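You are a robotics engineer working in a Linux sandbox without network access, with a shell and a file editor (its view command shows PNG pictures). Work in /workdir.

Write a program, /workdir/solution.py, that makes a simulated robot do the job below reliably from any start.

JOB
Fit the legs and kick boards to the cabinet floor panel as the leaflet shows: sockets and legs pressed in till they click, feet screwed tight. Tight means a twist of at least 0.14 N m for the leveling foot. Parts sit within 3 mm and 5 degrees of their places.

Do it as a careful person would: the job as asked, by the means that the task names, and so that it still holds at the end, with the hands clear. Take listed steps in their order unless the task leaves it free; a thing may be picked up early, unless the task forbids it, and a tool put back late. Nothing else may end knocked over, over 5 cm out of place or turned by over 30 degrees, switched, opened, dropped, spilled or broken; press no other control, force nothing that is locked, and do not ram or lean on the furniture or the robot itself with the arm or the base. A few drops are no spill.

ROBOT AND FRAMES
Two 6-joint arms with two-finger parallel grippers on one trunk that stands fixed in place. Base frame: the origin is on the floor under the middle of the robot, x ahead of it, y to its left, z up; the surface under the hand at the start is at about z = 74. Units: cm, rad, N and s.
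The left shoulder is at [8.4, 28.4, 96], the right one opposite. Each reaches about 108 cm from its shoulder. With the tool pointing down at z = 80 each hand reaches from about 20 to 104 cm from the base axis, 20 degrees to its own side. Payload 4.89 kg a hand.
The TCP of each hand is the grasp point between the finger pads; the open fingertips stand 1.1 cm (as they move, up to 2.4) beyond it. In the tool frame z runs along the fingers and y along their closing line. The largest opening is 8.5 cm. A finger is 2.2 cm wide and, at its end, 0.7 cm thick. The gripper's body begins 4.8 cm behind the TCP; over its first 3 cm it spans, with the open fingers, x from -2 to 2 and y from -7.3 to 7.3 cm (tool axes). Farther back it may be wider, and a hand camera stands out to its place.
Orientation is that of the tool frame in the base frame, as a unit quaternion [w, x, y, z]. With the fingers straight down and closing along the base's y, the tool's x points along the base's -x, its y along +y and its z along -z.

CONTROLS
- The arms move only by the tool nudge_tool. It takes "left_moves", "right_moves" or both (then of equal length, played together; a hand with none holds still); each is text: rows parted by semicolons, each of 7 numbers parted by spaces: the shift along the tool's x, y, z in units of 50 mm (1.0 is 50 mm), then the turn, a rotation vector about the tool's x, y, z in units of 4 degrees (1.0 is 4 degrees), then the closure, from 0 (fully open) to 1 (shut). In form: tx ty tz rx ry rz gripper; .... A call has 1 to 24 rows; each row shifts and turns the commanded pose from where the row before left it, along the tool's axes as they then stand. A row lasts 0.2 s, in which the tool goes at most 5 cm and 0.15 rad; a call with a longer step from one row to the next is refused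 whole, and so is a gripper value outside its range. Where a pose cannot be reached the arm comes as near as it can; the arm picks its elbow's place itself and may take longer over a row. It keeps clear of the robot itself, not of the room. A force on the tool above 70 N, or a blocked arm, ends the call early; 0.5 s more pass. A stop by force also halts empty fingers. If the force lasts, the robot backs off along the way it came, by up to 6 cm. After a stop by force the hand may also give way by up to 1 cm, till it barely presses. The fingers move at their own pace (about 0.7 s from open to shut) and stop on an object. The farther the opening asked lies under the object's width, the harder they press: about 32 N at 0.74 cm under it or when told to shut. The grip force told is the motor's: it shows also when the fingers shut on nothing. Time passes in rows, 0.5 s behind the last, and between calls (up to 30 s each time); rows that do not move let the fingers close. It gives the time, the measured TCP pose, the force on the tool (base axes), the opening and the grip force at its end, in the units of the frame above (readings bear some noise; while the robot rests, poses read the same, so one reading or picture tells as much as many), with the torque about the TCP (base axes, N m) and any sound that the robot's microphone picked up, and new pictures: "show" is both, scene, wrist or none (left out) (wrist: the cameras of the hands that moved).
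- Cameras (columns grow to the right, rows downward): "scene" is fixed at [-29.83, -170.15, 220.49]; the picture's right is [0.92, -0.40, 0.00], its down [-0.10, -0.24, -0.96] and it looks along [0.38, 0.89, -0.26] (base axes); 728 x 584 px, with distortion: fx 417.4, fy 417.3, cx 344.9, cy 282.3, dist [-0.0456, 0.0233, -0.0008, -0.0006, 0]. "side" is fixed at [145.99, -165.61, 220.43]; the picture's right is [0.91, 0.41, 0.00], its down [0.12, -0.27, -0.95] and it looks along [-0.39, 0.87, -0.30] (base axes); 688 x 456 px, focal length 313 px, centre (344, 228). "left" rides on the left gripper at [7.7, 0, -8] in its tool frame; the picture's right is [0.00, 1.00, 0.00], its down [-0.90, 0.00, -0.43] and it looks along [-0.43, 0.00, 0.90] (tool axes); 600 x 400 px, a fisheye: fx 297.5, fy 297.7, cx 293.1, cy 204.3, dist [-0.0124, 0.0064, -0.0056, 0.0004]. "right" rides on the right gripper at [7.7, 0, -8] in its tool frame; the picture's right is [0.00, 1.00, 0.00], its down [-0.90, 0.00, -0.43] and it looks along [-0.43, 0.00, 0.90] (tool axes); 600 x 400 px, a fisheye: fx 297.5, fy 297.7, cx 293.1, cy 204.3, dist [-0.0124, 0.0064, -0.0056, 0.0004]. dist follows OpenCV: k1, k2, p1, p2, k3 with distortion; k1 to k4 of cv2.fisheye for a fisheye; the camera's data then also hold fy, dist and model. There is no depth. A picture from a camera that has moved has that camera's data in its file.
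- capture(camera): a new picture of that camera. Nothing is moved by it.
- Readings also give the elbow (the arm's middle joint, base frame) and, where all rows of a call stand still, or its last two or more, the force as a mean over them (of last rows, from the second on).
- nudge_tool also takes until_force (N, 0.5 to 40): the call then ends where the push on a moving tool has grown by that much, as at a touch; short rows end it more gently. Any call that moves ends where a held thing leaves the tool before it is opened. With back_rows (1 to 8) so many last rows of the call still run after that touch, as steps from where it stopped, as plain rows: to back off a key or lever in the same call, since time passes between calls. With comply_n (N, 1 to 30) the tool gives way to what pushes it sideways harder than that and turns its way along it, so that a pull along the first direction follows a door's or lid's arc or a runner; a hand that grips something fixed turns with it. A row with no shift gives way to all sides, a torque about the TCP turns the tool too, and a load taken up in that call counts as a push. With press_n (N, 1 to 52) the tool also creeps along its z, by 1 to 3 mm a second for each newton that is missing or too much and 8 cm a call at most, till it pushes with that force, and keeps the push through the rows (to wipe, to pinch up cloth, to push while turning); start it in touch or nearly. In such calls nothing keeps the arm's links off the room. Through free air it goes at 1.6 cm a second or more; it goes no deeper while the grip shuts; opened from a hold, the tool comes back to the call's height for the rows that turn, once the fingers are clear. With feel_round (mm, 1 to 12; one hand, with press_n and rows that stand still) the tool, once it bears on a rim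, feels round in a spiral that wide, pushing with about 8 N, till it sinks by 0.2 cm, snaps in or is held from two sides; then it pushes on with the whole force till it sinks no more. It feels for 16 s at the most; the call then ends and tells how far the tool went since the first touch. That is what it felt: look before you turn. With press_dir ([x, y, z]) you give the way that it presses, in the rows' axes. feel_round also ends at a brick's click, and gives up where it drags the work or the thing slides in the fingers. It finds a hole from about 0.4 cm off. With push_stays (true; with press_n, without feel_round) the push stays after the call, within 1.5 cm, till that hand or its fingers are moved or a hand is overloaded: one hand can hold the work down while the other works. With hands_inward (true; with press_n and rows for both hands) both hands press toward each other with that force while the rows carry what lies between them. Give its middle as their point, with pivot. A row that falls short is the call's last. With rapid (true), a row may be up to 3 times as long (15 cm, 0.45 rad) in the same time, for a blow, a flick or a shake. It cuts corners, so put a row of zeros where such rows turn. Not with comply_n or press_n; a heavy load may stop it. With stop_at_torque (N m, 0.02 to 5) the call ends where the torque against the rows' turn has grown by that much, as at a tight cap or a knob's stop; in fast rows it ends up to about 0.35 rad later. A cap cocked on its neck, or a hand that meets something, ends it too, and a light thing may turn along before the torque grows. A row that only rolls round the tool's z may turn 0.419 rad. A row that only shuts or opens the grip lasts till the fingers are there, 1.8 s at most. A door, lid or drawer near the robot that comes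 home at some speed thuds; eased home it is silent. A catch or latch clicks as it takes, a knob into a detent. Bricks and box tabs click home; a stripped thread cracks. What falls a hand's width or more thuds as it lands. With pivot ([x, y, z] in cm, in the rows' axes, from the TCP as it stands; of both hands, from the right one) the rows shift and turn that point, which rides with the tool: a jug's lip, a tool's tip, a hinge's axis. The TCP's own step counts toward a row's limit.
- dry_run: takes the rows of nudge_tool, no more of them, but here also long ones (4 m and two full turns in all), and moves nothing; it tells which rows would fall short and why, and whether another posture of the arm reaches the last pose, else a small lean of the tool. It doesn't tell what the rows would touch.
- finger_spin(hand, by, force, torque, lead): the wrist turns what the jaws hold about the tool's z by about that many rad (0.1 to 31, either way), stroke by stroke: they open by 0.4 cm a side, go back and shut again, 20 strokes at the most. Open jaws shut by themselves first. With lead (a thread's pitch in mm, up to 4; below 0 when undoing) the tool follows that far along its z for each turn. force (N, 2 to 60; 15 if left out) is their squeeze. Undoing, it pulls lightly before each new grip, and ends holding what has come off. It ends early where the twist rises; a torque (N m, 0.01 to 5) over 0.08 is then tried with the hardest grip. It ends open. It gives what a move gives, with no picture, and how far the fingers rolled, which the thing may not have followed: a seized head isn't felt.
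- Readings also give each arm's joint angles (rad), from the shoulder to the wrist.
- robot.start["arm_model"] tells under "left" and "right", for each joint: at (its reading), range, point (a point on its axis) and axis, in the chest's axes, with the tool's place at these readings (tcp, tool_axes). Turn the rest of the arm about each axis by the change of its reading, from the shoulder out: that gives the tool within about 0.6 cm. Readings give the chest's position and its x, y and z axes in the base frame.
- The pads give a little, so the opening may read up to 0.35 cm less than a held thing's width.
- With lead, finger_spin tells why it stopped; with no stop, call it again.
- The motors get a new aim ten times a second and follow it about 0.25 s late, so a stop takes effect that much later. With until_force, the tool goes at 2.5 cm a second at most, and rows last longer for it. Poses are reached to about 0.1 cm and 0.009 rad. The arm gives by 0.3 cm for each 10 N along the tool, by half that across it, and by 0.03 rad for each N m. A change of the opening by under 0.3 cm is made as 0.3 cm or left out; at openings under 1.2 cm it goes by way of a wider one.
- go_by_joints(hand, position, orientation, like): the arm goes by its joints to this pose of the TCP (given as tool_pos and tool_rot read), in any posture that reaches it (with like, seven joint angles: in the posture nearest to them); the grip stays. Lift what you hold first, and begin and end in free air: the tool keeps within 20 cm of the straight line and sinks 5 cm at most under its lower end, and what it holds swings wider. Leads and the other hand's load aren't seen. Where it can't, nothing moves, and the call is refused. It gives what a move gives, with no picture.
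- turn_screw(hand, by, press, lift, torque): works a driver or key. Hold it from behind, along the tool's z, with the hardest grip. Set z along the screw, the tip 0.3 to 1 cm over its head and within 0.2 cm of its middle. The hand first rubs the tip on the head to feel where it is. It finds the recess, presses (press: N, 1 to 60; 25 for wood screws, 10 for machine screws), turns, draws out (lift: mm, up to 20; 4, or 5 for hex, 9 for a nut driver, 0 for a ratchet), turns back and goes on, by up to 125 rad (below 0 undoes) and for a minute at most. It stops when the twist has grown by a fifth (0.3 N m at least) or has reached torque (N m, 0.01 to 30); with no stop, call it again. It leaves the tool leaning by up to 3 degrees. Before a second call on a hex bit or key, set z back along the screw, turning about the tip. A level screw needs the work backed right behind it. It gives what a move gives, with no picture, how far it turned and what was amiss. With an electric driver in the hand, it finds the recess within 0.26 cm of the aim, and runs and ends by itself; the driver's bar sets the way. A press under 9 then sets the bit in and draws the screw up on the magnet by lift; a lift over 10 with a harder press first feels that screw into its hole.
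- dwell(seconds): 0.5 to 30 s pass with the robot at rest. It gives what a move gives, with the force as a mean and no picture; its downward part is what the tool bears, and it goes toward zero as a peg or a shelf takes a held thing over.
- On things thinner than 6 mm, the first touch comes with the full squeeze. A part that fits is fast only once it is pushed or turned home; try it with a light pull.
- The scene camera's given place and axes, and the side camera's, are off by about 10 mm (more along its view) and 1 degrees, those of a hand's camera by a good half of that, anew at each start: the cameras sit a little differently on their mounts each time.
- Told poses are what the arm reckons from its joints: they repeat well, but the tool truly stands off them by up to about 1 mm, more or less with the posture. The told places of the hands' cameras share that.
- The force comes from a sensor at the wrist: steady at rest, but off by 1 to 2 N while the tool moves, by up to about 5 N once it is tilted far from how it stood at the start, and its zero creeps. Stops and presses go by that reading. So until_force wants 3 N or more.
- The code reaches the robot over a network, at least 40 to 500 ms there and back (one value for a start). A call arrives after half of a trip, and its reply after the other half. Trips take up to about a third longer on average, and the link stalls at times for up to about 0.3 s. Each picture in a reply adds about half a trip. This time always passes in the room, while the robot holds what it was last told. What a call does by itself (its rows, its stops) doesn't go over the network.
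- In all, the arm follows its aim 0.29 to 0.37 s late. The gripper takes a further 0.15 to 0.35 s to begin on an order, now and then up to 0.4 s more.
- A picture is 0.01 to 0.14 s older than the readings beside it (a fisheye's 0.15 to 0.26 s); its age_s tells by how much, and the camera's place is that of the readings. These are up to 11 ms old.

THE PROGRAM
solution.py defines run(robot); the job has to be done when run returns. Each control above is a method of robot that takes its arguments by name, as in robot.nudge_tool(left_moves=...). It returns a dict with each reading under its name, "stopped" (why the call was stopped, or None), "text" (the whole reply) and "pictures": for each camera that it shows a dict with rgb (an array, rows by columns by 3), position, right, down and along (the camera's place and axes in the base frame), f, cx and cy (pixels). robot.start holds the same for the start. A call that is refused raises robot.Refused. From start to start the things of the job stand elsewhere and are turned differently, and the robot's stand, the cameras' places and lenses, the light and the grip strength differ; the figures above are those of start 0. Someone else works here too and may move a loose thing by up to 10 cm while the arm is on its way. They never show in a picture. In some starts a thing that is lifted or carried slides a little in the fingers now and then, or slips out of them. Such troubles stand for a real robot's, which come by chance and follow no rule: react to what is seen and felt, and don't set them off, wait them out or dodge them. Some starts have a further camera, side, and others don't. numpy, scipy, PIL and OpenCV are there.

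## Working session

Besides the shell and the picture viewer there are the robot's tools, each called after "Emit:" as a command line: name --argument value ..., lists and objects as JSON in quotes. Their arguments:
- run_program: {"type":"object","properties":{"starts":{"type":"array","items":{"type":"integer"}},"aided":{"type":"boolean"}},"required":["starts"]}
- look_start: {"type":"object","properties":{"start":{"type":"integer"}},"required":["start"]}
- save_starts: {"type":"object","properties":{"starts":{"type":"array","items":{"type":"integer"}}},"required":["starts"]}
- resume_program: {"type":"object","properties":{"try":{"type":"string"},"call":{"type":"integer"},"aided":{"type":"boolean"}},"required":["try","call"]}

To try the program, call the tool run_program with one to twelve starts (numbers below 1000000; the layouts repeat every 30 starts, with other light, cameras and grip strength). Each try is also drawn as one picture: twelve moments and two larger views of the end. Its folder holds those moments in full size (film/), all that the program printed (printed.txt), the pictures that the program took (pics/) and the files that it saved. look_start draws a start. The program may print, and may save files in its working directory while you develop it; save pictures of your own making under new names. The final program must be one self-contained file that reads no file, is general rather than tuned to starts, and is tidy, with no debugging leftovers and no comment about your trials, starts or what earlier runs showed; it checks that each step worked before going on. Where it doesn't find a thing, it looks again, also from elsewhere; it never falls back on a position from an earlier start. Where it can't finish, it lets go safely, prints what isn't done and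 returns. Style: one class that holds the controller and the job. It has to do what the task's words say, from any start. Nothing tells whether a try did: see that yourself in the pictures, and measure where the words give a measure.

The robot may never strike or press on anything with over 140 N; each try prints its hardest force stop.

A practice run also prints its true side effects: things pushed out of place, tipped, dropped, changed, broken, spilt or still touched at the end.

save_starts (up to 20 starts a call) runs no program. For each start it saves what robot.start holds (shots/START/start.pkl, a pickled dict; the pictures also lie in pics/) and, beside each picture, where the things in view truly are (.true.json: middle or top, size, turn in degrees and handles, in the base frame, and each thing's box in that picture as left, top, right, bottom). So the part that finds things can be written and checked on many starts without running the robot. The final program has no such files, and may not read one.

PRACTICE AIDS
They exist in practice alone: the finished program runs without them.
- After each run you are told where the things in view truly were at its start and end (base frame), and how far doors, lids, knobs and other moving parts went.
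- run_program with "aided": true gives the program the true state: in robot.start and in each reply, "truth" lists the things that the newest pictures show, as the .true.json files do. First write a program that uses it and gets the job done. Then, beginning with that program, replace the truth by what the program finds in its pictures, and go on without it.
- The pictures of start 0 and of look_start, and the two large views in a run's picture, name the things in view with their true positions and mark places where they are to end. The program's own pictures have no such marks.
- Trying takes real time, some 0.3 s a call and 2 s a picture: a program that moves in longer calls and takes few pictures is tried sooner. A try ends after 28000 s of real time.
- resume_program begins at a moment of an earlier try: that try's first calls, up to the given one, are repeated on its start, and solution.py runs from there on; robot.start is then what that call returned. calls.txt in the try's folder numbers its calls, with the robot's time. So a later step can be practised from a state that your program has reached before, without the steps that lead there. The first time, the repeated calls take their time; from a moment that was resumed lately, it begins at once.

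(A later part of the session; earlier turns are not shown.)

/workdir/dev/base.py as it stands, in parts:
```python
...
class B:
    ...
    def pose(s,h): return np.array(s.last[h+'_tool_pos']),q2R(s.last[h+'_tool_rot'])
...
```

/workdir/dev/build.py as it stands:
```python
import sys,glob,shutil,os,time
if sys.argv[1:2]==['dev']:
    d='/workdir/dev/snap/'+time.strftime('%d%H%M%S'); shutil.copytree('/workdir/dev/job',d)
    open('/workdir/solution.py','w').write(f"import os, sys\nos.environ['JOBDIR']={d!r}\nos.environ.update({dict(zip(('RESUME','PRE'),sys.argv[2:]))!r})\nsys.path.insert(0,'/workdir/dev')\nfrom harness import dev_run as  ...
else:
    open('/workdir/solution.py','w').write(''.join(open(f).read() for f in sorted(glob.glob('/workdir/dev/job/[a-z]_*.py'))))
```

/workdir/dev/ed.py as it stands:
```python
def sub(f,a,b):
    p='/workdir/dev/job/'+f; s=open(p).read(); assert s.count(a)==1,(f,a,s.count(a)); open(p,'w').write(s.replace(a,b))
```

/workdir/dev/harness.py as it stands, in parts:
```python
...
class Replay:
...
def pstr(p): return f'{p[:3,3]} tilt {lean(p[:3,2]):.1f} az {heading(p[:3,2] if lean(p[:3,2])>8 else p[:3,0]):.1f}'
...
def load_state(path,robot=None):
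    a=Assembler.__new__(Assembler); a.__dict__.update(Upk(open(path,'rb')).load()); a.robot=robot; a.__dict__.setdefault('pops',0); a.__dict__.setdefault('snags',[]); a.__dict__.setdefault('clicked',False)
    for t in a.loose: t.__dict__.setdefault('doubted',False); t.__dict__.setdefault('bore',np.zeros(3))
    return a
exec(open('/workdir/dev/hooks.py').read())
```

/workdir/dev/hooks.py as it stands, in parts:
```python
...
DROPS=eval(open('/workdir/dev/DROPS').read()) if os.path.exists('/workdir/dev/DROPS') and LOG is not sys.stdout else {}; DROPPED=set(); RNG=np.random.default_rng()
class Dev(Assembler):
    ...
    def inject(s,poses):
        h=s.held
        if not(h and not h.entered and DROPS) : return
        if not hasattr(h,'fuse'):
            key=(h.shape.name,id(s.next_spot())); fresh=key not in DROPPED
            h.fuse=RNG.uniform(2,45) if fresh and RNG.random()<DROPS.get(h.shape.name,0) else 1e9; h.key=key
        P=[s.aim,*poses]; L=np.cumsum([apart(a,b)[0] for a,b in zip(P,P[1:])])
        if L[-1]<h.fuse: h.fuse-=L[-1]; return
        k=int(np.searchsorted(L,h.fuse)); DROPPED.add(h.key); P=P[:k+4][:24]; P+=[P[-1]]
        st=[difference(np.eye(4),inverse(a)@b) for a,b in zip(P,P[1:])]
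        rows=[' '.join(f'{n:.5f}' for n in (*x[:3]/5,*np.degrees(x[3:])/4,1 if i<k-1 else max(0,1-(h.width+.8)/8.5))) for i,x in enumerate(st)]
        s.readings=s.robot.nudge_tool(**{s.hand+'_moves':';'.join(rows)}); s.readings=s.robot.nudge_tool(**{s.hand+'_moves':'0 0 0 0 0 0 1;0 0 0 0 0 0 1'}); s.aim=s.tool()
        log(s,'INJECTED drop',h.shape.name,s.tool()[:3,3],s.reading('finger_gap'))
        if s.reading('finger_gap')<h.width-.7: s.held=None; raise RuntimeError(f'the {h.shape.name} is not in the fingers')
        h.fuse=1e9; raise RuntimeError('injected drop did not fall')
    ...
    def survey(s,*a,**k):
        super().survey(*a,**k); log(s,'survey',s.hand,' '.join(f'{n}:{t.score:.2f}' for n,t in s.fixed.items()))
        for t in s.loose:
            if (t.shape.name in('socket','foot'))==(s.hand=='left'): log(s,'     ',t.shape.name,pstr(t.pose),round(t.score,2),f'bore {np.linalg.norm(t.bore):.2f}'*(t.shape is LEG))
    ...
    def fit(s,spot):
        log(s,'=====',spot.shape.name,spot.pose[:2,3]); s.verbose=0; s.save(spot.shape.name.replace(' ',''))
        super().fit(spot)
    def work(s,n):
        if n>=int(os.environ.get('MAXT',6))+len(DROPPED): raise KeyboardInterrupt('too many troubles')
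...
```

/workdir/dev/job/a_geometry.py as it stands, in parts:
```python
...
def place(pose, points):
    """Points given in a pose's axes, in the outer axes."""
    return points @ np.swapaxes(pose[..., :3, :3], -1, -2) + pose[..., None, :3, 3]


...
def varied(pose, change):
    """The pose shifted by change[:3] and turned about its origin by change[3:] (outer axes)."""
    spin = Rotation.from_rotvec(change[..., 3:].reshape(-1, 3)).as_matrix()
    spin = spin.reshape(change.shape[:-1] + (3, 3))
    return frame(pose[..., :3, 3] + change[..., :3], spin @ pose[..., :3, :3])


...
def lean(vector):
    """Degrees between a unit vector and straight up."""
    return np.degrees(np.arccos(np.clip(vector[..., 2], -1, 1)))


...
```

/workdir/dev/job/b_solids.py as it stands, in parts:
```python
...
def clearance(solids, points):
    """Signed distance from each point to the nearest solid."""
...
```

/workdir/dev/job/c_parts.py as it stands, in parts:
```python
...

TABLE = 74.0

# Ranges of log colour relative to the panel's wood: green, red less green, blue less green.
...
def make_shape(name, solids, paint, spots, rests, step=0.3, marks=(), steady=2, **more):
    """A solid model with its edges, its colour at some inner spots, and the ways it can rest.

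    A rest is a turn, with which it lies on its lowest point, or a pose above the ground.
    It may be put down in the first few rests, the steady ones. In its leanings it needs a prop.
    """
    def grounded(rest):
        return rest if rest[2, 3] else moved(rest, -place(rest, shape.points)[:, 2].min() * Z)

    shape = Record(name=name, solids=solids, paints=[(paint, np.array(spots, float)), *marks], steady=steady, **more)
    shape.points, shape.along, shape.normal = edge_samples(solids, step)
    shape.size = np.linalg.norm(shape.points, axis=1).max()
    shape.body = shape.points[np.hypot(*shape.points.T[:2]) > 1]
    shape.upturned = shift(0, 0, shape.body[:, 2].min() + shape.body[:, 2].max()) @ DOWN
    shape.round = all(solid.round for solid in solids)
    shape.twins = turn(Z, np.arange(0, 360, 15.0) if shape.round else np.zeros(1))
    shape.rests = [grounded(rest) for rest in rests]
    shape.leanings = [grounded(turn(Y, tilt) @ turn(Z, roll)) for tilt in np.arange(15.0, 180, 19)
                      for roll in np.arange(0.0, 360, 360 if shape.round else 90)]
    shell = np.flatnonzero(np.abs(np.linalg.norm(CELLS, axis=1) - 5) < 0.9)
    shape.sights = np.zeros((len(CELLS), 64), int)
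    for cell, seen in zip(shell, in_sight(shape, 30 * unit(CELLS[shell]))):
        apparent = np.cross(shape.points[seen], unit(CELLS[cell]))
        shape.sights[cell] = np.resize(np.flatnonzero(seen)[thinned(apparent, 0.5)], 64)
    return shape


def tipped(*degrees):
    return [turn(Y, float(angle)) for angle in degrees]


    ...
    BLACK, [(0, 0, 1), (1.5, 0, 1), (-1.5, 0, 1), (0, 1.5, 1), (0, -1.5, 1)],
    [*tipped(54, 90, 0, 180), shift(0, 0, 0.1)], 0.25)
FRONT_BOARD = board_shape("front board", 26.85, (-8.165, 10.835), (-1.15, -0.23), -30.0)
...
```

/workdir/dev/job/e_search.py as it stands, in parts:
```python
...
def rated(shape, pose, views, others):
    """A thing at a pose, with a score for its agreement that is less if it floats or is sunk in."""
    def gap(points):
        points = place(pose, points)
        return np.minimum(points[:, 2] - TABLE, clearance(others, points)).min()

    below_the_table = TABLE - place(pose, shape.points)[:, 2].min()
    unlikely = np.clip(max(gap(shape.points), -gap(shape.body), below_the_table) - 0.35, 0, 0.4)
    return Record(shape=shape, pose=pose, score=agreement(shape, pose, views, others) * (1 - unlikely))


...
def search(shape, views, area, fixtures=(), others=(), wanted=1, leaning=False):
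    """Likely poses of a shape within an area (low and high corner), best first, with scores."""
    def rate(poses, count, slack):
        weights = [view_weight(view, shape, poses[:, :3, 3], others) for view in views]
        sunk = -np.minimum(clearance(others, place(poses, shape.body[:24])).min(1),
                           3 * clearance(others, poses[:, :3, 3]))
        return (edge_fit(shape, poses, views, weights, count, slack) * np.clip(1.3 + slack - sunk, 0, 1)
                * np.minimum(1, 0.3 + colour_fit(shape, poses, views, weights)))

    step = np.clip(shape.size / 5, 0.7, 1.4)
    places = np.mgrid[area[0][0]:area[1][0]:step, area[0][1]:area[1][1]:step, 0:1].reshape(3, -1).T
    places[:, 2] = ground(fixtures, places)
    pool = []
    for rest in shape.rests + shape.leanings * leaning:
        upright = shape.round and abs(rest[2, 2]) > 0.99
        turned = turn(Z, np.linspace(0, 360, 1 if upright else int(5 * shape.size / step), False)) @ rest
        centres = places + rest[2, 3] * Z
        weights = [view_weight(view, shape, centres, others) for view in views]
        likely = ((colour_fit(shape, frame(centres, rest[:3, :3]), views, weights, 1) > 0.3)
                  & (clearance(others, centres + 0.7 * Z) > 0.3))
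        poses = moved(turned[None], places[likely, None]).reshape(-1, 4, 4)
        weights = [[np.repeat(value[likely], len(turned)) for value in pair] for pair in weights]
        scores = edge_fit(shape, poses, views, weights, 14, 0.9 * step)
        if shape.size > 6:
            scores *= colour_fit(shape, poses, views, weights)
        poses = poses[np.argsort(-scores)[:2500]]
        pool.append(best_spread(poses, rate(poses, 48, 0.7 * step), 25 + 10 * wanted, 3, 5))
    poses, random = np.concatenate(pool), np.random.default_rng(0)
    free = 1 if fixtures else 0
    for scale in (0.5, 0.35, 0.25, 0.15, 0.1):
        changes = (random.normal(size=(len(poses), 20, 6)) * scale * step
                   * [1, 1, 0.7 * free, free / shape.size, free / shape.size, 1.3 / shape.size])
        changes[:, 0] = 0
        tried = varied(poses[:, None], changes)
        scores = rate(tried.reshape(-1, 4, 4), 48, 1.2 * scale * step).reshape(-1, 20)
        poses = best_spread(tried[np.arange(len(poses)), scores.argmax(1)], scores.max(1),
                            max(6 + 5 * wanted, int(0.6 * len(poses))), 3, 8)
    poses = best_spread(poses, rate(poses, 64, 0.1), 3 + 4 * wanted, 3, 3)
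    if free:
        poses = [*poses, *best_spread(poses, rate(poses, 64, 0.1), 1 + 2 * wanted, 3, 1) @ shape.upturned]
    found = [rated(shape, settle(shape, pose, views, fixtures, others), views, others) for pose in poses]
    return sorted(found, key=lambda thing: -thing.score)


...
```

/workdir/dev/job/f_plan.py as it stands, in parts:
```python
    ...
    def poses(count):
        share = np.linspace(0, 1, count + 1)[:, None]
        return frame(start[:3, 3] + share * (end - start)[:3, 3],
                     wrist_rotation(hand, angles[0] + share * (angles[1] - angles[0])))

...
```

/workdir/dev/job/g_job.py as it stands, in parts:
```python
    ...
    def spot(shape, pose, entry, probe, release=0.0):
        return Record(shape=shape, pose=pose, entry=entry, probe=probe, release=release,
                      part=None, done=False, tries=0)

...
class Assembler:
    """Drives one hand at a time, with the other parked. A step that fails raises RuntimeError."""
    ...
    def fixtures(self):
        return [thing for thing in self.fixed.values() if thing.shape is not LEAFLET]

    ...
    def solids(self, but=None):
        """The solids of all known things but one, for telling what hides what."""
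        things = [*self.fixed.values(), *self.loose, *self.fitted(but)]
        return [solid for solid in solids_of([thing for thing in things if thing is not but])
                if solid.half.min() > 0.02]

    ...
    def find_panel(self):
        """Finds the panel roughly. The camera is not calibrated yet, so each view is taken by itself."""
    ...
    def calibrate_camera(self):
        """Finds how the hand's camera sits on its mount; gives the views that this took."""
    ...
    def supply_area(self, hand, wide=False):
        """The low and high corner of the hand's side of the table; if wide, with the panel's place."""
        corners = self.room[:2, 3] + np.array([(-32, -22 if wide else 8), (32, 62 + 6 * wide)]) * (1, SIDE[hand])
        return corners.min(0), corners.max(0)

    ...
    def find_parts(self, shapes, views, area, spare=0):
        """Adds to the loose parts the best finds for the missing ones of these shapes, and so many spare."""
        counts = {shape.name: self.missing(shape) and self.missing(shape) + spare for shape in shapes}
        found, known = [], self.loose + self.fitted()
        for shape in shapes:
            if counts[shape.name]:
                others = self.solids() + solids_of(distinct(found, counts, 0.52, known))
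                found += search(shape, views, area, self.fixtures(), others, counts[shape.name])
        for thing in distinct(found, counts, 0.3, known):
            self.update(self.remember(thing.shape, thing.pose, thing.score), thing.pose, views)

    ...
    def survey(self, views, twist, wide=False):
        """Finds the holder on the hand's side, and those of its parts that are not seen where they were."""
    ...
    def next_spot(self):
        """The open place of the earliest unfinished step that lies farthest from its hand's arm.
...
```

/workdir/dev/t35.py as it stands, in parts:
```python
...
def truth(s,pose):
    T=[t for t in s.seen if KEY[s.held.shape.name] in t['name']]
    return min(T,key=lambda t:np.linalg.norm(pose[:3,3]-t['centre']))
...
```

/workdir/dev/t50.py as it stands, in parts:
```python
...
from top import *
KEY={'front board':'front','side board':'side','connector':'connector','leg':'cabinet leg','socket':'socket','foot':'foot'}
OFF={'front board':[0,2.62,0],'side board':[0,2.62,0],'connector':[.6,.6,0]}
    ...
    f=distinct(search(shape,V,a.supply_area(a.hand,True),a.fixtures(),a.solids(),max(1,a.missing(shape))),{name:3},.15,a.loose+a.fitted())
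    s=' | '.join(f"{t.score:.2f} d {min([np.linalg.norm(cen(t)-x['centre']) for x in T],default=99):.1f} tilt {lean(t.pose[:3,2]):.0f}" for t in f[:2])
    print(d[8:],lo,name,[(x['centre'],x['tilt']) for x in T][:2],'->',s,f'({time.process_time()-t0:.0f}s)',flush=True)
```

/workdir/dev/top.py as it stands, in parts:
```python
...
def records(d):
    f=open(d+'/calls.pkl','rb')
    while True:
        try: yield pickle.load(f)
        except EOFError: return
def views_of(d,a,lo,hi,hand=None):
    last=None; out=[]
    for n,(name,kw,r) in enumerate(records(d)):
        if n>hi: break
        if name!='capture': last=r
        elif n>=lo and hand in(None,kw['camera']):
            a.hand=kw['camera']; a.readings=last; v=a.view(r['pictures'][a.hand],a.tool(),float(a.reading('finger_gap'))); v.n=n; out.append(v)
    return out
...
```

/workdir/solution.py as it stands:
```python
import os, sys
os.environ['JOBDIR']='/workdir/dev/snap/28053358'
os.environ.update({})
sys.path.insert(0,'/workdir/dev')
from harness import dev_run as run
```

```bash
cd /workdir/dev && python3 - <<'E'
from ed import sub
sub('c_parts.py','''    shape.size = np.linalg.norm(shape.points, axis=1).max()
''','''    shape.size = np.linalg.norm(shape.points, axis=1).max()
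    shape.radii = np.linalg.norm(np.cross(shape.points[:, None], np.eye(3)), axis=2).max(0)
''')
sub('e_search.py','''    for scale in (0.5, 0.35, 0.25, 0.15, 0.1):
        changes = (random.normal(size=(len(poses), 20, 6)) * scale * step
                   * [1, 1, 0.7 * free, free / shape.size, free / shape.size, 1.3 / shape.size])
        changes[:, 0] = 0
        tried = varied(poses[:, None], changes)
        scores = rate(tried.reshape(-1, 4, 4), 48, 1.2 * scale * step).reshape(-1, 20)
''','''    for scale in (0.5, 0.45, 0.35, 0.25, 0.2, 0.15, 0.1):
        count = max(20, 1500 // (1 + len(poses)))
        changes = random.normal(size=(len(poses), count, 6)) * scale * step
        changes[..., 3:] = 1.2 * changes[..., 3:] / shape.radii @ poses[:, :3, :3].swapaxes(1, 2)
        changes[:, 0] = 0
        tried = varied(poses[:, None], changes * [1, 1, free, free, free, 1])
        scores = rate(tried.reshape(-1, 4, 4), 48, 1.2 * scale * step).reshape(-1, count)
''')
E
sed -i "s/^part,n=/if os.environ.get('ONLY'): ev=[e for e in ev if re.search(os.environ['ONLY'],f'{e[0]} {e[2]}')]\npart,n=/" t50.py
cat > bench.sh <<'E'
(python3 t50.py "$1" 0 2 > /tmp/b0.txt & python3 t50.py "$1" 1 2 > /tmp/b1.txt; wait); cat /tmp/b0.txt /tmp/b1.txt | sort
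E
export ONLY='start87|137 357|169 (442|549)|170|180 (473|567|707)|182 (296|330)|184'; bash bench.sh board
```

```text
024_start87 378 front board [([69.4, -8.4, 78.4], 109)] -> 0.62 d 0.0 tilt 109 (9s)
024_start87 465 front board [([69.4, -8.4, 78.4], 109)] -> 0.64 d 0.0 tilt 108 (9s)
027_start137 357 side board [([88.2, -21.6, 76.7], 28)] -> 0.76 d 0.1 tilt 28 (14s)
029_start169 442 front board [([61.1, -23.9, 78.4], 97)] -> 0.39 d 0.1 tilt 97 (8s)
029_start169 549 front board [([61.1, -23.9, 78.4], 97)] -> 0.39 d 0.1 tilt 97 | 0.20 d 30.5 tilt 167 (8s)
029_start170 252 front board [([69.4, -14.6, 79.4], 11)] -> 0.71 d 0.1 tilt 10 (13s)
029_start170 298 side board [([75.4, -46.9, 77.6], 60)] -> 0.77 d 0.1 tilt 59 (12s)
029_start180 473 front board [([76.4, -39.3, 78.4], 46)] -> 0.77 d 0.1 tilt 46 | 0.36 d 10.7 tilt 0 (14s)
029_start180 567 front board [([76.4, -39.3, 78.4], 46)] -> 0.76 d 0.1 tilt 46 (15s)
029_start180 707 front board [([76.4, -39.3, 78.4], 46)] -> 0.76 d 0.1 tilt 46 (15s)
030_start182 296 front board [([74.2, -41.9, 82.6], 41)] -> 0.62 d 0.1 tilt 41 (8s)
030_start182 330 front board [([74.9, -36.7, 79.7], 68)] -> 0.67 d 0.0 tilt 68 (7s)
030_start184 297 front board [([58.9, -11.6, 77.7], 103)] -> 0.50 d 0.0 tilt 103 (9s)
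030_start184 345 front board [([58.9, -11.6, 77.7], 103)] -> 0.52 d 0.1 tilt 103 (10s)
030_start184 381 front board [([61.2, -17.0, 78.3], 101)] -> 0.41 d 0.1 tilt 101 (10s)
030_start184 413 front board [([61.2, -17.0, 78.3], 101)] -> 0.42 d 0.1 tilt 101 (11s)
```

```bash
cd /workdir/dev && sed -i 's/tilt {lean(t.pose\[:3,2\]):.0f}" for t in f\[:2\])/tilt {lean(t.pose[:3,2]):.0f} o {outline_fit(shape,t.pose,V,a.solids()):.2f} a {agreement(shape,t.pose,V,a.solids()):.2f}" for t in f[:2])/' t50.py && ONLY='169 442|184 (297|381)' bash bench.sh board; bash bench.sh 'leg|socket|foot|conn' | cut -c1-170
```

```text
029_start169 442 front board [([61.1, -23.9, 78.4], 97)] -> 0.39 d 0.1 tilt 97 o 0.64 a 0.64 (6s)
030_start184 297 front board [([58.9, -11.6, 77.7], 103)] -> 0.50 d 0.0 tilt 103 o 0.72 a 0.72 (7s)
030_start184 381 front board [([61.2, -17.0, 78.3], 101)] -> 0.41 d 0.1 tilt 101 o 0.68 a 0.68 (10s)
024_start103 112 leg [([63.8, -29.7, 79.4], 0)] -> 0.63 d 0.2 tilt 2 o 0.72 a 0.63 | 0.53 d 38.1 tilt 90 o 0.53 a 0.53 (11s)
024_start104 243 connector [([98.3, -28.2, 75.3], 90)] -> 0.70 d 0.1 tilt 90 o 0.70 a 0.70 | 0.45 d 21.7 tilt 91 o 0.45 a 0.45 (30s)
024_start108 579 foot [([66.6, 27.7, 75.7], 54), ([83.4, 31.4, 76.5], 0)] -> 0.69 d 0.1 tilt 0 o 0.69 a 0.69 | 0.57 d 0.2 tilt 54 o 0.57 a 0.57 (15s)
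027_start126 375 connector [([80.1, -4.5, 77.3], 90)] -> 0.65 d 0.1 tilt 90 o 0.65 a 0.65 | 0.32 d 15.9 tilt 89 o 0.53 a 0.53 (27s)
028_start159 84 socket [([74.2, -11.2, 77.7], 0)] ->  (12s)
029_start166 165 leg [([61.1, -31.4, 76.8], 90), ([75.0, -21.1, 77.4], 90)] -> 0.74 d 0.0 tilt 90 o 0.74 a 0.74 | 0.72 d 0.0 tilt 90 o 0.72 a 0.72 (13s)
029_start166 369 connector [([81.6, -17.3, 77.5], 91)] -> 0.63 d 0.1 tilt 91 o 0.63 a 0.63 (30s)
029_start166 66 socket [([70.5, 11.4, 78.3], 0)] ->  (13s)
029_start166 703 foot [([82.7, 16.6, 78.3], 0)] -> 0.64 d 0.1 tilt 0 o 0.64 a 0.64 (12s)
029_start167 194 leg [([68.7, -7.7, 80.0], 0), ([82.8, -28.1, 76.8], 89)] -> 0.74 d 0.1 tilt 90 o 0.74 a 0.74 | 0.63 d 0.1 tilt 0 o 0.77 a 0.63 (11s)
029_start167 243 leg [([75.7, -21.2, 77.4], 90)] -> 0.71 d 0.1 tilt 90 o 0.71 a 0.71 | 0.42 d 28.8 tilt 90 o 0.42 a 0.42 (11s)
029_start167 559 foot [([86.3, 20.2, 78.0], 58)] -> 0.66 d 0.1 tilt 58 o 0.66 a 0.66 (13s)
029_start167 640 foot [([77.6, 11.5, 78.1], 53)] -> 0.52 d 0.1 tilt 54 o 0.63 a 0.52 (14s)
029_start167 84 socket [([61.5, 2.3, 75.9], 30)] ->  (13s)
029_start169 322 leg [([80.5, 0.7, 77.4], 90)] -> 0.65 d 0.1 tilt 90 o 0.65 a 0.65 | 0.27 d 26.3 tilt 91 o 0.35 a 0.35 (12s)
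029_start169 51 socket [([90.6, -16.6, 77.7], 0)] ->  (14s)
029_start170 447 foot [([81.4, 15.5, 78.3], 0)] -> 0.71 d 0.1 tilt 0 o 0.71 a 0.71 (15s)
029_start170 67 socket [([78.0, 11.7, 78.3], 0)] -> 0.70 d 0.1 tilt 1 o 0.70 a 0.70 (15s)
029_start172 325 foot [([83.3, 8.6, 76.7], 152)] ->  (12s)
029_start172 506 foot [([83.2, 8.7, 76.7], 152), ([80.5, 18.5, 78.3], 0)] -> 0.65 d 0.0 tilt 0 o 0.65 a 0.65 | 0.31 d 0.5 tilt 170 o 0.39 a 0.39 (15s)
029_start172 65 socket [([83.8, 0.3, 77.7], 0)] -> 0.65 d 0.1 tilt 1 o 0.65 a 0.65 (13s)
029_start172 739 foot [([83.8, 8.8, 76.7], 150)] -> 0.52 d 0.1 tilt 148 o 0.52 a 0.52 (12s)
029_start172 811 foot [([72.2, -24.9, 76.6], 157)] -> 0.27 d 10.9 tilt 90 o 0.27 a 0.27 (16s)
029_start172 912 foot [([72.2, -24.9, 76.6], 157)] -> 0.27 d 11.7 tilt 97 o 0.29 a 0.27 (16s)
029_start173 573 foot [([87.6, 23.6, 78.3], 180)] -> 0.64 d 0.1 tilt 180 o 0.64 a 0.64 (15s)
029_start173 86 socket [([63.4, -2.7, 75.9], 30)] -> 0.61 d 0.1 tilt 31 o 0.61 a 0.61 (12s)
029_start179 113 socket [([70.1, 10.7, 78.3], 0)] ->  (12s)
029_start179 333 leg [([84.7, -28.4, 76.8], 89)] -> 0.68 d 0.1 tilt 90 o 0.68 a 0.68 | 0.33 d 12.3 tilt 90 o 0.37 a 0.37 (13s)
029_start179 51 socket [([88.6, -16.9, 77.7], 30)] ->  (13s)
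029_start179 657 foot [([89.8, 7.0, 76.9], 123)] ->  (16s)
029_start179 844 foot [([76.9, -2.8, 78.2], 90)] -> 0.55 d 0.1 tilt 90 o 0.57 a 0.55 | 0.27 d 15.1 tilt 75 o 0.27 a 0.27 (15s)
029_start180 148 leg [([63.3, -34.1, 76.8], 90), ([70.3, -30.1, 76.8], 90)] -> 0.76 d 0.1 tilt 90 o 0.76 a 0.76 | 0.72 d 0.1 tilt 90 o 0.72 a 0.72 (12s)
029_start180 221 leg [([75.3, -22.9, 77.4], 90)] -> 0.72 d 0.1 tilt 90 o 0.72 a 0.72 | 0.54 d 29.1 tilt 90 o 0.54 a 0.54 (11s)
029_start180 419 leg [([63.3, -36.3, 76.8], 90)] -> 0.67 d 0.1 tilt 90 o 0.67 a 0.67 | 0.51 d 12.3 tilt 90 o 0.51 a 0.51 (11s)
029_start180 84 socket [([70.9, 3.0, 77.7], 0)] -> 0.73 d 0.1 tilt 2 o 0.73 a 0.73 (12s)
029_start180 844 foot [([72.2, 19.0, 78.3], 0)] -> 0.69 d 0.1 tilt 0 o 0.69 a 0.69 (16s)
030_start181 93 socket [([85.0, 7.2, 76.8], 7)] ->  (11s)
030_start182 496 connector [([94.3, -30.7, 76.3], 100)] -> 0.58 d 0.4 tilt 82 o 0.58 a 0.58 | 0.43 d 40.2 tilt 52 o 0.43 a 0.43 (32s)
030_start182 86 socket [([61.0, 10.5, 76.1], 34)] ->  (12s)
030_start184 153 leg [([59.4, -24.5, 75.6], 90), ([74.2, -29.0, 76.8], 89)] -> 0.75 d 0.1 tilt 90 o 0.75 a 0.75 | 0.73 d 0.0 tilt 90 o 0.73 a 0.73 (11s)
030_start184 203 leg [([87.3, -11.8, 77.4], 90)] -> 0.75 d 0.0 tilt 90 o 0.75 a 0.75 | 0.30 d 23.4 tilt 92 o 0.49 a 0.49 (11s)
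030_start187 128 socket [([72.5, -3.3, 77.7], 30)] -> 0.63 d 0.1 tilt 31 o 0.63 a 0.63 (14s)
030_start187 236 leg [([91.4, -25.4, 76.8], 107)] -> 0.74 d 0.1 tilt 107 o 0.74 a 0.74 | 0.34 d 34.7 tilt 170 o 0.57 a 0.57 (10s)
030_start187 48 socket [([67.2, 17.9, 78.3], 0)] -> 0.70 d 0.1 tilt 2 o 0.70 a 0.70 (13s)
030_start189 159 leg [([82.2, -8.4, 77.4], 90)] -> 0.74 d 0.0 tilt 90 o 0.74 a 0.74 | 0.38 d 39.7 tilt 99 o 0.38 a 0.38 (10s)
030_start189 361 connector [([91.2, -26.4, 76.5], 90)] -> 0.73 d 0.1 tilt 90 o 0.73 a 0.73 | 0.48 d 40.6 tilt 52 o 0.48 a 0.48 (32s)
030_start191 170 socket [([74.1, 8.3, 76.8], 43)] ->  (15s)
030_start191 214 socket [([72.2, 8.2, 76.0], 24)] ->  (12s)
030_start191 84 socket [([74.1, 8.3, 76.8], 43)] ->  (14s)
030_start194 103 socket [([85.3, 10.6, 78.3], 0)] -> 0.65 d 0.1 tilt 0 o 0.65 a 0.65 (13s)
030_start194 227 leg [([77.2, -28.8, 76.8], 89)] -> 0.74 d 0.1 tilt 90 o 0.74 a 0.74 | 0.38 d 6.4 tilt 90 o 0.38 a 0.38 (13s)
030_start194 351 connector [([78.0, -16.4, 77.3], 90)] -> 0.72 d 0.1 tilt 90 o 0.72 a 0.72 | 0.41 d 21.0 tilt 88 o 0.41 a 0.41 (30s)
030_start194 421 foot [([71.6, 22.7, 78.3], 0)] -> 0.65 d 0.1 tilt 0 o 0.70 a 0.65 (15s)
```

```bash
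cd /workdir/dev && for e in 028_start159:84 029_start166:66 029_start167:84 029_start169:51 029_start179:113 030_start181:93 030_start182:86 030_start191:84; do d=${e%:*}; n=${e#*:}; echo $d; awk -v n=$n '{k=substr($0,2,4)+0} k>=n && /found|survey|missing/ {print substr($0,1,110); c++} c>=3{exit}' ../runs/$d/log.txt; done; cat > t51.py <<'E'
from top import *
d='../runs/030_start184'; a=load_state(d+'/st_0381_frontboard.pkl'); V=views_of(d,a,381,397); sh=FRONT_BOARD
t=search(sh,V,((58,-21),(66,-13)),a.fixtures(),a.solids())[0]; P=place(t.pose,sh.points); print(pstr(t.pose),t.score,P[:,2].min(),clearance(a.solids(),P).min(),P[P[:,2].argmin()])
d='../runs/028_start159'; a=load_state(d+'/st_0084_socket.pkl'); V=views_of(d,a,84,101); sh=SOCKET; print(len(V),a.hand,a.supply_area('left',True))
for area in (((70,-15),(78,-7)),a.supply_area('left',True)):
  for t in search(sh,V,area,a.fixtures(),a.solids())[:8]: print(pstr(t.pose),round(t.score,2))
  print()
E
python3 t51.py
```

```text
028_start159
[ 101  264.0    83] survey left panel:0.54 rack:0.53 leaflet:0.80 tray:0.78
[ 117  306.4    95]    found socket [ 74.13 -11.2   77.66] tilt 1.0 az -96.1 0.69
[ 117  306.4    95] missing {}
029_start166
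[  83  228.1    85] survey left panel:0.58 rack:0.39 leaflet:0.84 tray:0.77
[  99  272.6    97]    found socket [70.48 11.38 78.3 ] tilt 6.3 az 30.0 0.57
[  99  272.6    97] missing {}
029_start167
[ 101  266.4    81]    found socket [61.46  2.22 76.01] tilt 30.9 az 179.1 0.66
[ 101  266.4    81] survey left panel:0.43 rack:0.45 leaflet:0.77 tray:0.78
[ 101  266.4    81] missing {}
029_start169
[  68  187.1    80] survey left panel:0.48 rack:0.45 leaflet:0.82 tray:0.73
[  84  230.2    93]    found socket [ 90.69 -16.71  77.72] tilt 16.8 az 112.2 0.42
[  89  256.6    95] missing {}
029_start179
[ 130  333.5   111] survey left panel:0.78 rack:0.44 leaflet:0.78 tray:0.74
[ 146  374.4   122]    found socket [70.12 10.73 78.3 ] tilt 1.0 az -72.9 0.63
[ 146  374.4   122] missing {}
030_start181
[ 110  293.1   110] survey left panel:0.31 rack:0.49 leaflet:0.83 tray:0.73
[ 126  345.0   138]    found socket [85.06  7.18 76.91] tilt 10.4 az -89.9 0.6
[ 126  345.0   138]    found foot [58.58 31.83 76.41] tilt 92.1 az 175.3 0.48
030_start182
[ 104  296.1    77] survey left panel:0.47 rack:0.48 leaflet:0.72 tray:0.77
[ 120  343.8    90]    found socket [61.   10.46 76.03] tilt 31.1 az 179.5 0.57
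[ 120  343.8    90] missing {}
030_start191
[ 101  289.1    81] survey left panel:0.73 rack:0.38 leaflet:0.79 tray:0.80
[ 150  431.2   120] missing {'socket': 1}
[ 168  490.9   121] TROUBLE no socket is found
[ 61.75 -17.03  75.74] tilt 101.1 az 145.8 0.4068375117502247 72.70184592203898 0.07164074812098875 [ 51.57 -26.11  72.7 ]
8 left (array([ 46.58, -26.16]), array([110.58,  63.84]))
[ 74.13 -11.19  77.71] tilt 1.7 az -106.1 0.69
[ 74.12 -11.18  77.7 ] tilt 1.9 az -95.0 0.69
[ 74.13 -11.18  77.71] tilt 1.8 az -97.4 0.67
[ 74.64 -12.3   78.38] tilt 27.3 az -90.0 0.18
[ 74.65 -12.63  79.39] tilt 151.6 az 95.0 0.11
[ 74.01 -11.22  78.62] tilt 175.6 az 108.7 0.07

[87.16  5.61 76.51] tilt 0.1 az -91.0 0.72
[87.16  5.62 76.51] tilt 0.1 az -92.0 0.71
[87.16  5.62 76.51] tilt 0.1 az -93.6 0.71
[87.38 21.76 77.14] tilt 0.1 az -102.5 0.7
[87.38 21.76 77.14] tilt 0.1 az -106.0 0.69
[87.38 21.76 77.14] tilt 0.1 az -104.9 0.69
[87.15  5.86 77.6 ] tilt 167.4 az 109.4 0.19
[87.37 21.8  78.19] tilt 175.8 az 80.3 0.17
```

```bash
cd /workdir/dev && python3 - <<'E'
from ed import sub
sub('e_search.py','''    def gap(points):
        points = place(pose, points)
        return np.minimum(points[:, 2] - TABLE, clearance(others, points)).min()

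    below_the_table = TABLE - place(pose, shape.points)[:, 2].min()
    unlikely = np.clip(max(gap(shape.points), -gap(shape.body), below_the_table) - 0.35, 0, 0.4)
''','''    points = place(pose, shape.points)
    height = np.where(points[:, 0] > TABLE_EDGE, points[:, 2] - TABLE, np.abs(points[:, 2] - TABLE)).min()
    floating = min(height, clearance(others, points).min())
    sunk = -min(height, clearance(others, place(pose, shape.body)).min())
    unlikely = np.clip(max(floating, sunk) - 0.35, 0, 0.4)
''')
sub('c_parts.py','''TABLE = 74.0
''','''# The table's height, and how far ahead its near edge lies at the most.
TABLE, TABLE_EDGE = 74.0, 59.0
''')
sub('e_search.py','''        sunk = -np.minimum(clearance(others, place(poses, shape.body[:24])).min(1),
                           3 * clearance(others, poses[:, :3, 3]))
''','''        sunk = -np.minimum(clearance(filled, place(poses, shape.body[:24])).min(1),
                           3 * clearance(filled, poses[:, :3, 3]))
''')
sub('e_search.py','''    step = np.clip(shape.size / 5, 0.7, 1.4)
''','''    filled = [Record(**{**vars(solid), "bore": 0}) for solid in others]
    step = np.clip(shape.size / 5, 0.7, 1.4)
''')
sub('e_search.py','''(clearance(others, centres + 0.7 * Z) > 0.3))''','''(clearance(filled, centres + 0.7 * Z) > 0.3))''')
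sub('c_parts.py','''[*tipped(54, 90, 0, 180), shift''','''[*tipped(54, 90, 0, 140, 180), shift''')
sub('g_job.py','''self.fixtures(), others, counts[shape.name])
''','''self.fixtures(), others, counts[shape.name],
                                leaning=spare > 0 and shape.round)
''')
E
bash bench.sh 'socket|foot' | cut -c1-170; ls t*.py | tr '\n' ' '; grep -l "survey\|find_parts" t*.py
```

```text
024_start108 579 foot [([66.6, 27.7, 75.7], 54), ([83.4, 31.4, 76.5], 0)] -> 0.69 d 0.1 tilt 0 o 0.69 a 0.69 | 0.56 d 0.2 tilt 54 o 0.56 a 0.56 (18s)
028_start159 84 socket [([74.2, -11.2, 77.7], 0)] -> 0.70 d 0.1 tilt 2 o 0.70 a 0.70 (12s)
029_start166 66 socket [([70.5, 11.4, 78.3], 0)] -> 0.64 d 0.1 tilt 1 o 0.64 a 0.64 (12s)
029_start166 703 foot [([82.7, 16.6, 78.3], 0)] -> 0.64 d 0.1 tilt 0 o 0.64 a 0.64 (16s)
029_start167 559 foot [([86.3, 20.2, 78.0], 58)] -> 0.66 d 0.1 tilt 58 o 0.66 a 0.66 (17s)
029_start167 640 foot [([77.6, 11.5, 78.1], 53)] -> 0.52 d 0.0 tilt 54 o 0.63 a 0.52 (15s)
029_start167 84 socket [([61.5, 2.3, 75.9], 30)] -> 0.66 d 0.1 tilt 31 o 0.66 a 0.66 | 0.17 d 31.6 tilt 83 o 0.19 a 0.19 (14s)
029_start169 51 socket [([90.6, -16.6, 77.7], 0)] -> 0.62 d 0.2 tilt 1 o 0.62 a 0.62 (12s)
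029_start170 447 foot [([81.4, 15.5, 78.3], 0)] -> 0.71 d 0.1 tilt 0 o 0.71 a 0.71 (15s)
029_start170 67 socket [([78.0, 11.7, 78.3], 0)] -> 0.70 d 0.1 tilt 2 o 0.70 a 0.70 (11s)
029_start172 325 foot [([83.3, 8.6, 76.7], 152)] ->  (15s)
029_start172 506 foot [([83.2, 8.7, 76.7], 152), ([80.5, 18.5, 78.3], 0)] -> 0.65 d 0.0 tilt 0 o 0.65 a 0.65 | 0.53 d 0.2 tilt 150 o 0.53 a 0.53 (18s)
029_start172 65 socket [([83.8, 0.3, 77.7], 0)] -> 0.64 d 0.1 tilt 2 o 0.64 a 0.64 (10s)
029_start172 739 foot [([83.8, 8.8, 76.7], 150)] -> 0.53 d 0.1 tilt 149 o 0.53 a 0.53 | 0.25 d 25.4 tilt 78 o 0.27 a 0.25 (19s)
029_start172 811 foot [([72.2, -24.9, 76.6], 157)] -> 0.27 d 10.8 tilt 90 o 0.27 a 0.27 (18s)
029_start172 912 foot [([72.2, -24.9, 76.6], 157)] -> 0.26 d 10.6 tilt 90 o 0.28 a 0.28 (18s)
029_start173 573 foot [([87.6, 23.6, 78.3], 180)] -> 0.63 d 2.2 tilt 1 o 0.63 a 0.63 (18s)
029_start173 86 socket [([63.4, -2.7, 75.9], 30)] -> 0.61 d 0.1 tilt 31 o 0.61 a 0.61 (14s)
029_start179 113 socket [([70.1, 10.7, 78.3], 0)] -> 0.67 d 0.0 tilt 1 o 0.67 a 0.67 (13s)
029_start179 51 socket [([88.6, -16.9, 77.7], 30)] -> 0.61 d 0.1 tilt 31 o 0.61 a 0.61 (14s)
029_start179 657 foot [([89.8, 7.0, 76.9], 123)] ->  (18s)
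029_start179 844 foot [([76.9, -2.8, 78.2], 90)] -> 0.57 d 0.1 tilt 90 o 0.57 a 0.57 | 0.24 d 15.1 tilt 90 o 0.24 a 0.24 (18s)
029_start180 84 socket [([70.9, 3.0, 77.7], 0)] -> 0.74 d 0.1 tilt 2 o 0.74 a 0.74 (12s)
029_start180 844 foot [([72.2, 19.0, 78.3], 0)] -> 0.69 d 0.1 tilt 0 o 0.69 a 0.69 (17s)
030_start181 93 socket [([85.0, 7.2, 76.8], 7)] -> 0.63 d 0.1 tilt 8 o 0.63 a 0.63 | 0.20 d 25.3 tilt 78 o 0.20 a 0.20 (12s)
030_start182 86 socket [([61.0, 10.5, 76.1], 34)] -> 0.64 d 0.1 tilt 34 o 0.64 a 0.64 (12s)
030_start187 128 socket [([72.5, -3.3, 77.7], 30)] -> 0.63 d 0.1 tilt 31 o 0.63 a 0.63 (14s)
030_start187 48 socket [([67.2, 17.9, 78.3], 0)] -> 0.69 d 0.1 tilt 2 o 0.69 a 0.69 (11s)
030_start191 170 socket [([74.1, 8.3, 76.8], 43)] -> 0.54 d 0.1 tilt 43 o 0.58 a 0.54 (13s)
030_start191 214 socket [([72.2, 8.2, 76.0], 24)] -> 0.59 d 0.1 tilt 22 o 0.59 a 0.59 (12s)
030_start191 84 socket [([74.1, 8.3, 76.8], 43)] -> 0.57 d 0.1 tilt 43 o 0.61 a 0.57 (13s)
030_start194 103 socket [([85.3, 10.6, 78.3], 0)] -> 0.65 d 0.1 tilt 0 o 0.65 a 0.65 (12s)
030_start194 421 foot [([71.6, 22.7, 78.3], 0)] -> 0.66 d 0.1 tilt 0 o 0.71 a 0.66 (17s)
t1.py t10.py t11.py t12.py t13.py t14.py t15.py t16.py t17.py t18.py t19.py t2.py t20.py t21.py t22.py t23.py t24.py t25.py t26.py t27.py t28.py t29.py t3.py t30.py t31.py t32.py t33.py t34.py t35.py t36.py t37.py t38.py t39.py t4.py t40.py t41.py t42.py t43.py t44.py t45.py t46.py t47.py t48.py t49.py t5.py t50.py t51.py t6.py t7.py t8.py t9.py t_kin.py top.py t10.py
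t11.py
t12.py
t13.py
t14.py
t19.py
t2.py
t20.py
t4.py
t40.py
t5.py
t50.py
t6.py
t7.py
t9.py
```

```bash
cd /workdir/dev && python3 - <<'E'
from ed import sub
sub('e_search.py','''    floating = min(height, clearance(others, points).min())
    sunk = -min(height, clearance(others, place(pose, shape.body)).min())
    unlikely = np.clip(max(floating, sunk) - 0.35, 0, 0.4)
''','''    gap, body_gap = (min(height, clearance(others, some).min()) for some in (points, place(pose, shape.body)))
    unlikely = np.clip(max(gap, -body_gap) - 0.35, 0.06 * (gap < -0.35), 0.4)
''')
sub('e_search.py','''    """A thing at a pose, with a score for its agreement that is less if it floats or is sunk in."""''',
'''    """A thing at a pose, with a score for its agreement that is less if it floats or is sunk in.

    A stem that is sunk in may stand in a hole, and costs little.
    """''')
E
cat > t52.py <<'E'
# regression of the first survey against the truth.  usage: t52.py glob part n
from top import *
import io,contextlib,harness
KEY={'front board':'front','side board':'side','connector':'connector','leg':'cabinet leg','socket':'socket','foot':'foot'}
OFF={'front board':[0,2.62,0],'side board':[0,2.62,0],'connector':[.6,.6,0]}
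for d in sorted(glob.glob(sys.argv[1]))[int(sys.argv[2])::int(sys.argv[3])]:
    r=Replay(d); a=Assembler(r); t0=time.process_time(); T={}
    try:
        a.find_panel()
        for hand in ('right','left'):
            a.use(hand); a.survey(a.calibrate_camera(),0)
    except BaseException as e: print(d,'EXC',repr(e)); continue
    TT=[t for i,(n,k,x) in zip(range(r.n+1),records(d)) for t in x.get('truth') or []]
    out=[]
    for t in a.loose:
        c=place(t.pose,np.array([OFF.get(t.shape.name,[0,0,0.])]))[0]
        x=min((x for x in TT if KEY[t.shape.name] in x['name']),key=lambda x:np.linalg.norm(c-x['centre'])); e=np.linalg.norm(c-x['centre'])
        if e>.45 or t.score<.5: out.append(f"{t.shape.name} {t.score:.2f} d {e:.1f} tilt {lean(t.pose[:3,2]):.0f}/{x['tilt']}")
    print(d[8:],len(a.loose),' '.join(f'{n}:{t.score:.2f}' for n,t in a.fixed.items()),out,f'{time.process_time()-t0:.0f}s',flush=True)
E
ONLY='173' bash bench.sh foot; (python3 t52.py '../runs/02[78]_*' 0 2 > /tmp/s0.txt 2>&1 & python3 t52.py '../runs/02[78]_*' 1 2 > /tmp/s1.txt 2>&1; wait); cat /tmp/s0.txt /tmp/s1.txt | sort
```

```text
029_start173 573 foot [([87.6, 23.6, 78.3], 180)] -> 0.62 d 0.1 tilt 180 o 0.62 a 0.62 (17s)
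Still running in the background as job /tmp/bash_jobs.1000/302188acb702 (pid 10495).
```

```bash
cat /tmp/bash_jobs.1000/302188acb702/stdout | cut -c1-220
```

```text
029_start173 573 foot [([87.6, 23.6, 78.3], 180)] -> 0.62 d 0.1 tilt 180 o 0.62 a 0.62 (17s)
../runs/027_start124 EXC RuntimeError('the hand was stopped on its way')
../runs/028_start145 EXC RuntimeError('the hand was stopped on its way')
027_start122 15 panel:0.75 rack:0.46 leaflet:0.84 tray:0.73 [] 77s
027_start126 14 panel:0.81 rack:0.44 leaflet:0.84 tray:0.78 [] 82s
027_start127 15 panel:0.82 rack:0.44 leaflet:0.80 tray:0.77 [] 86s
027_start128 15 panel:0.50 rack:0.48 leaflet:0.85 tray:0.77 [] 88s
027_start130 15 panel:0.78 rack:0.44 leaflet:0.83 tray:0.81 [] 85s
027_start135 15 panel:0.46 rack:0.36 leaflet:0.80 tray:0.80 [] 86s
027_start136 15 panel:0.58 rack:0.41 leaflet:0.79 tray:0.80 [] 85s
027_start137 15 panel:0.49 rack:0.47 leaflet:0.81 tray:0.75 [] 88s
027_start139 15 panel:0.82 rack:0.37 leaflet:0.76 tray:0.79 [] 91s
027_start140 15 panel:0.77 rack:0.36 leaflet:0.77 tray:0.78 [] 91s
027_start142 15 panel:0.82 rack:0.46 leaflet:0.79 tray:0.77 [] 85s
028_start137 15 panel:0.49 rack:0.46 leaflet:0.81 tray:0.74 [] 87s
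028_start143 15 panel:0.70 rack:0.43 leaflet:0.82 tray:0.81 [] 88s
028_start144 15 panel:0.50 rack:0.37 leaflet:0.85 tray:0.72 [] 82s
028_start149 15 panel:0.61 rack:0.45 leaflet:0.79 tray:0.77 [] 78s
028_start150 15 panel:0.78 rack:0.39 leaflet:0.79 tray:0.84 [] 87s
028_start151 15 panel:0.83 rack:0.48 leaflet:0.83 tray:0.77 ['foot 0.45 d 0.3 tilt 90/93'] 82s
028_start153 15 panel:0.67 rack:0.42 leaflet:0.77 tray:0.78 [] 83s
028_start159 15 panel:0.54 rack:0.53 leaflet:0.80 tray:0.78 [] 87s
028_start161 15 panel:0.78 rack:0.36 leaflet:0.77 tray:0.81 [] 80s
028_start162 15 panel:0.83 rack:0.37 leaflet:0.75 tray:0.79 [] 81s
028_start163 15 panel:0.75 rack:0.54 leaflet:0.83 tray:0.78 [] 87s
```

```bash
cd /workdir/dev && python3 - <<'E'
s=open('hooks.py').read()
s=s.replace("""            key=(h.shape.name,id(s.next_spot())); fresh=key not in DROPPED
            h.fuse=RNG.uniform(2,45) if""","""            key=(h.shape.name,id(s.next_spot())); n=sum(k[:2]==key for k in DROPPED); fresh=n<DROPS.get(h.shape.name,0) and (h.shape.size<6 or h.width<2); key+=(n,)
            h.fuse=RNG.uniform(2,62 if h.shape is FRONT_BOARD else 45) if""")
s=s.replace("s.held=None; raise RuntimeError(f'the {h.shape.name} is not in the fingers')","s.held=None; s.next_spot().tries=1; raise RuntimeError(f'the {h.shape.name} is not in the fingers')")
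s=s.replace("""        super().fit(spot)
""","""        if spot.shape.name==DROPS.get('until'): raise KeyboardInterrupt('far enough')
        super().fit(spot)
""")
open('hooks.py','w').write(s)
E
cd /workdir; cp -r dev/job dev/keep/v030b
echo "{'front board':3,'side board':3,'connector':2,'until':'foot'}" > dev/DROPS; python3 dev/build.py dev
```

```text
(no output)
```

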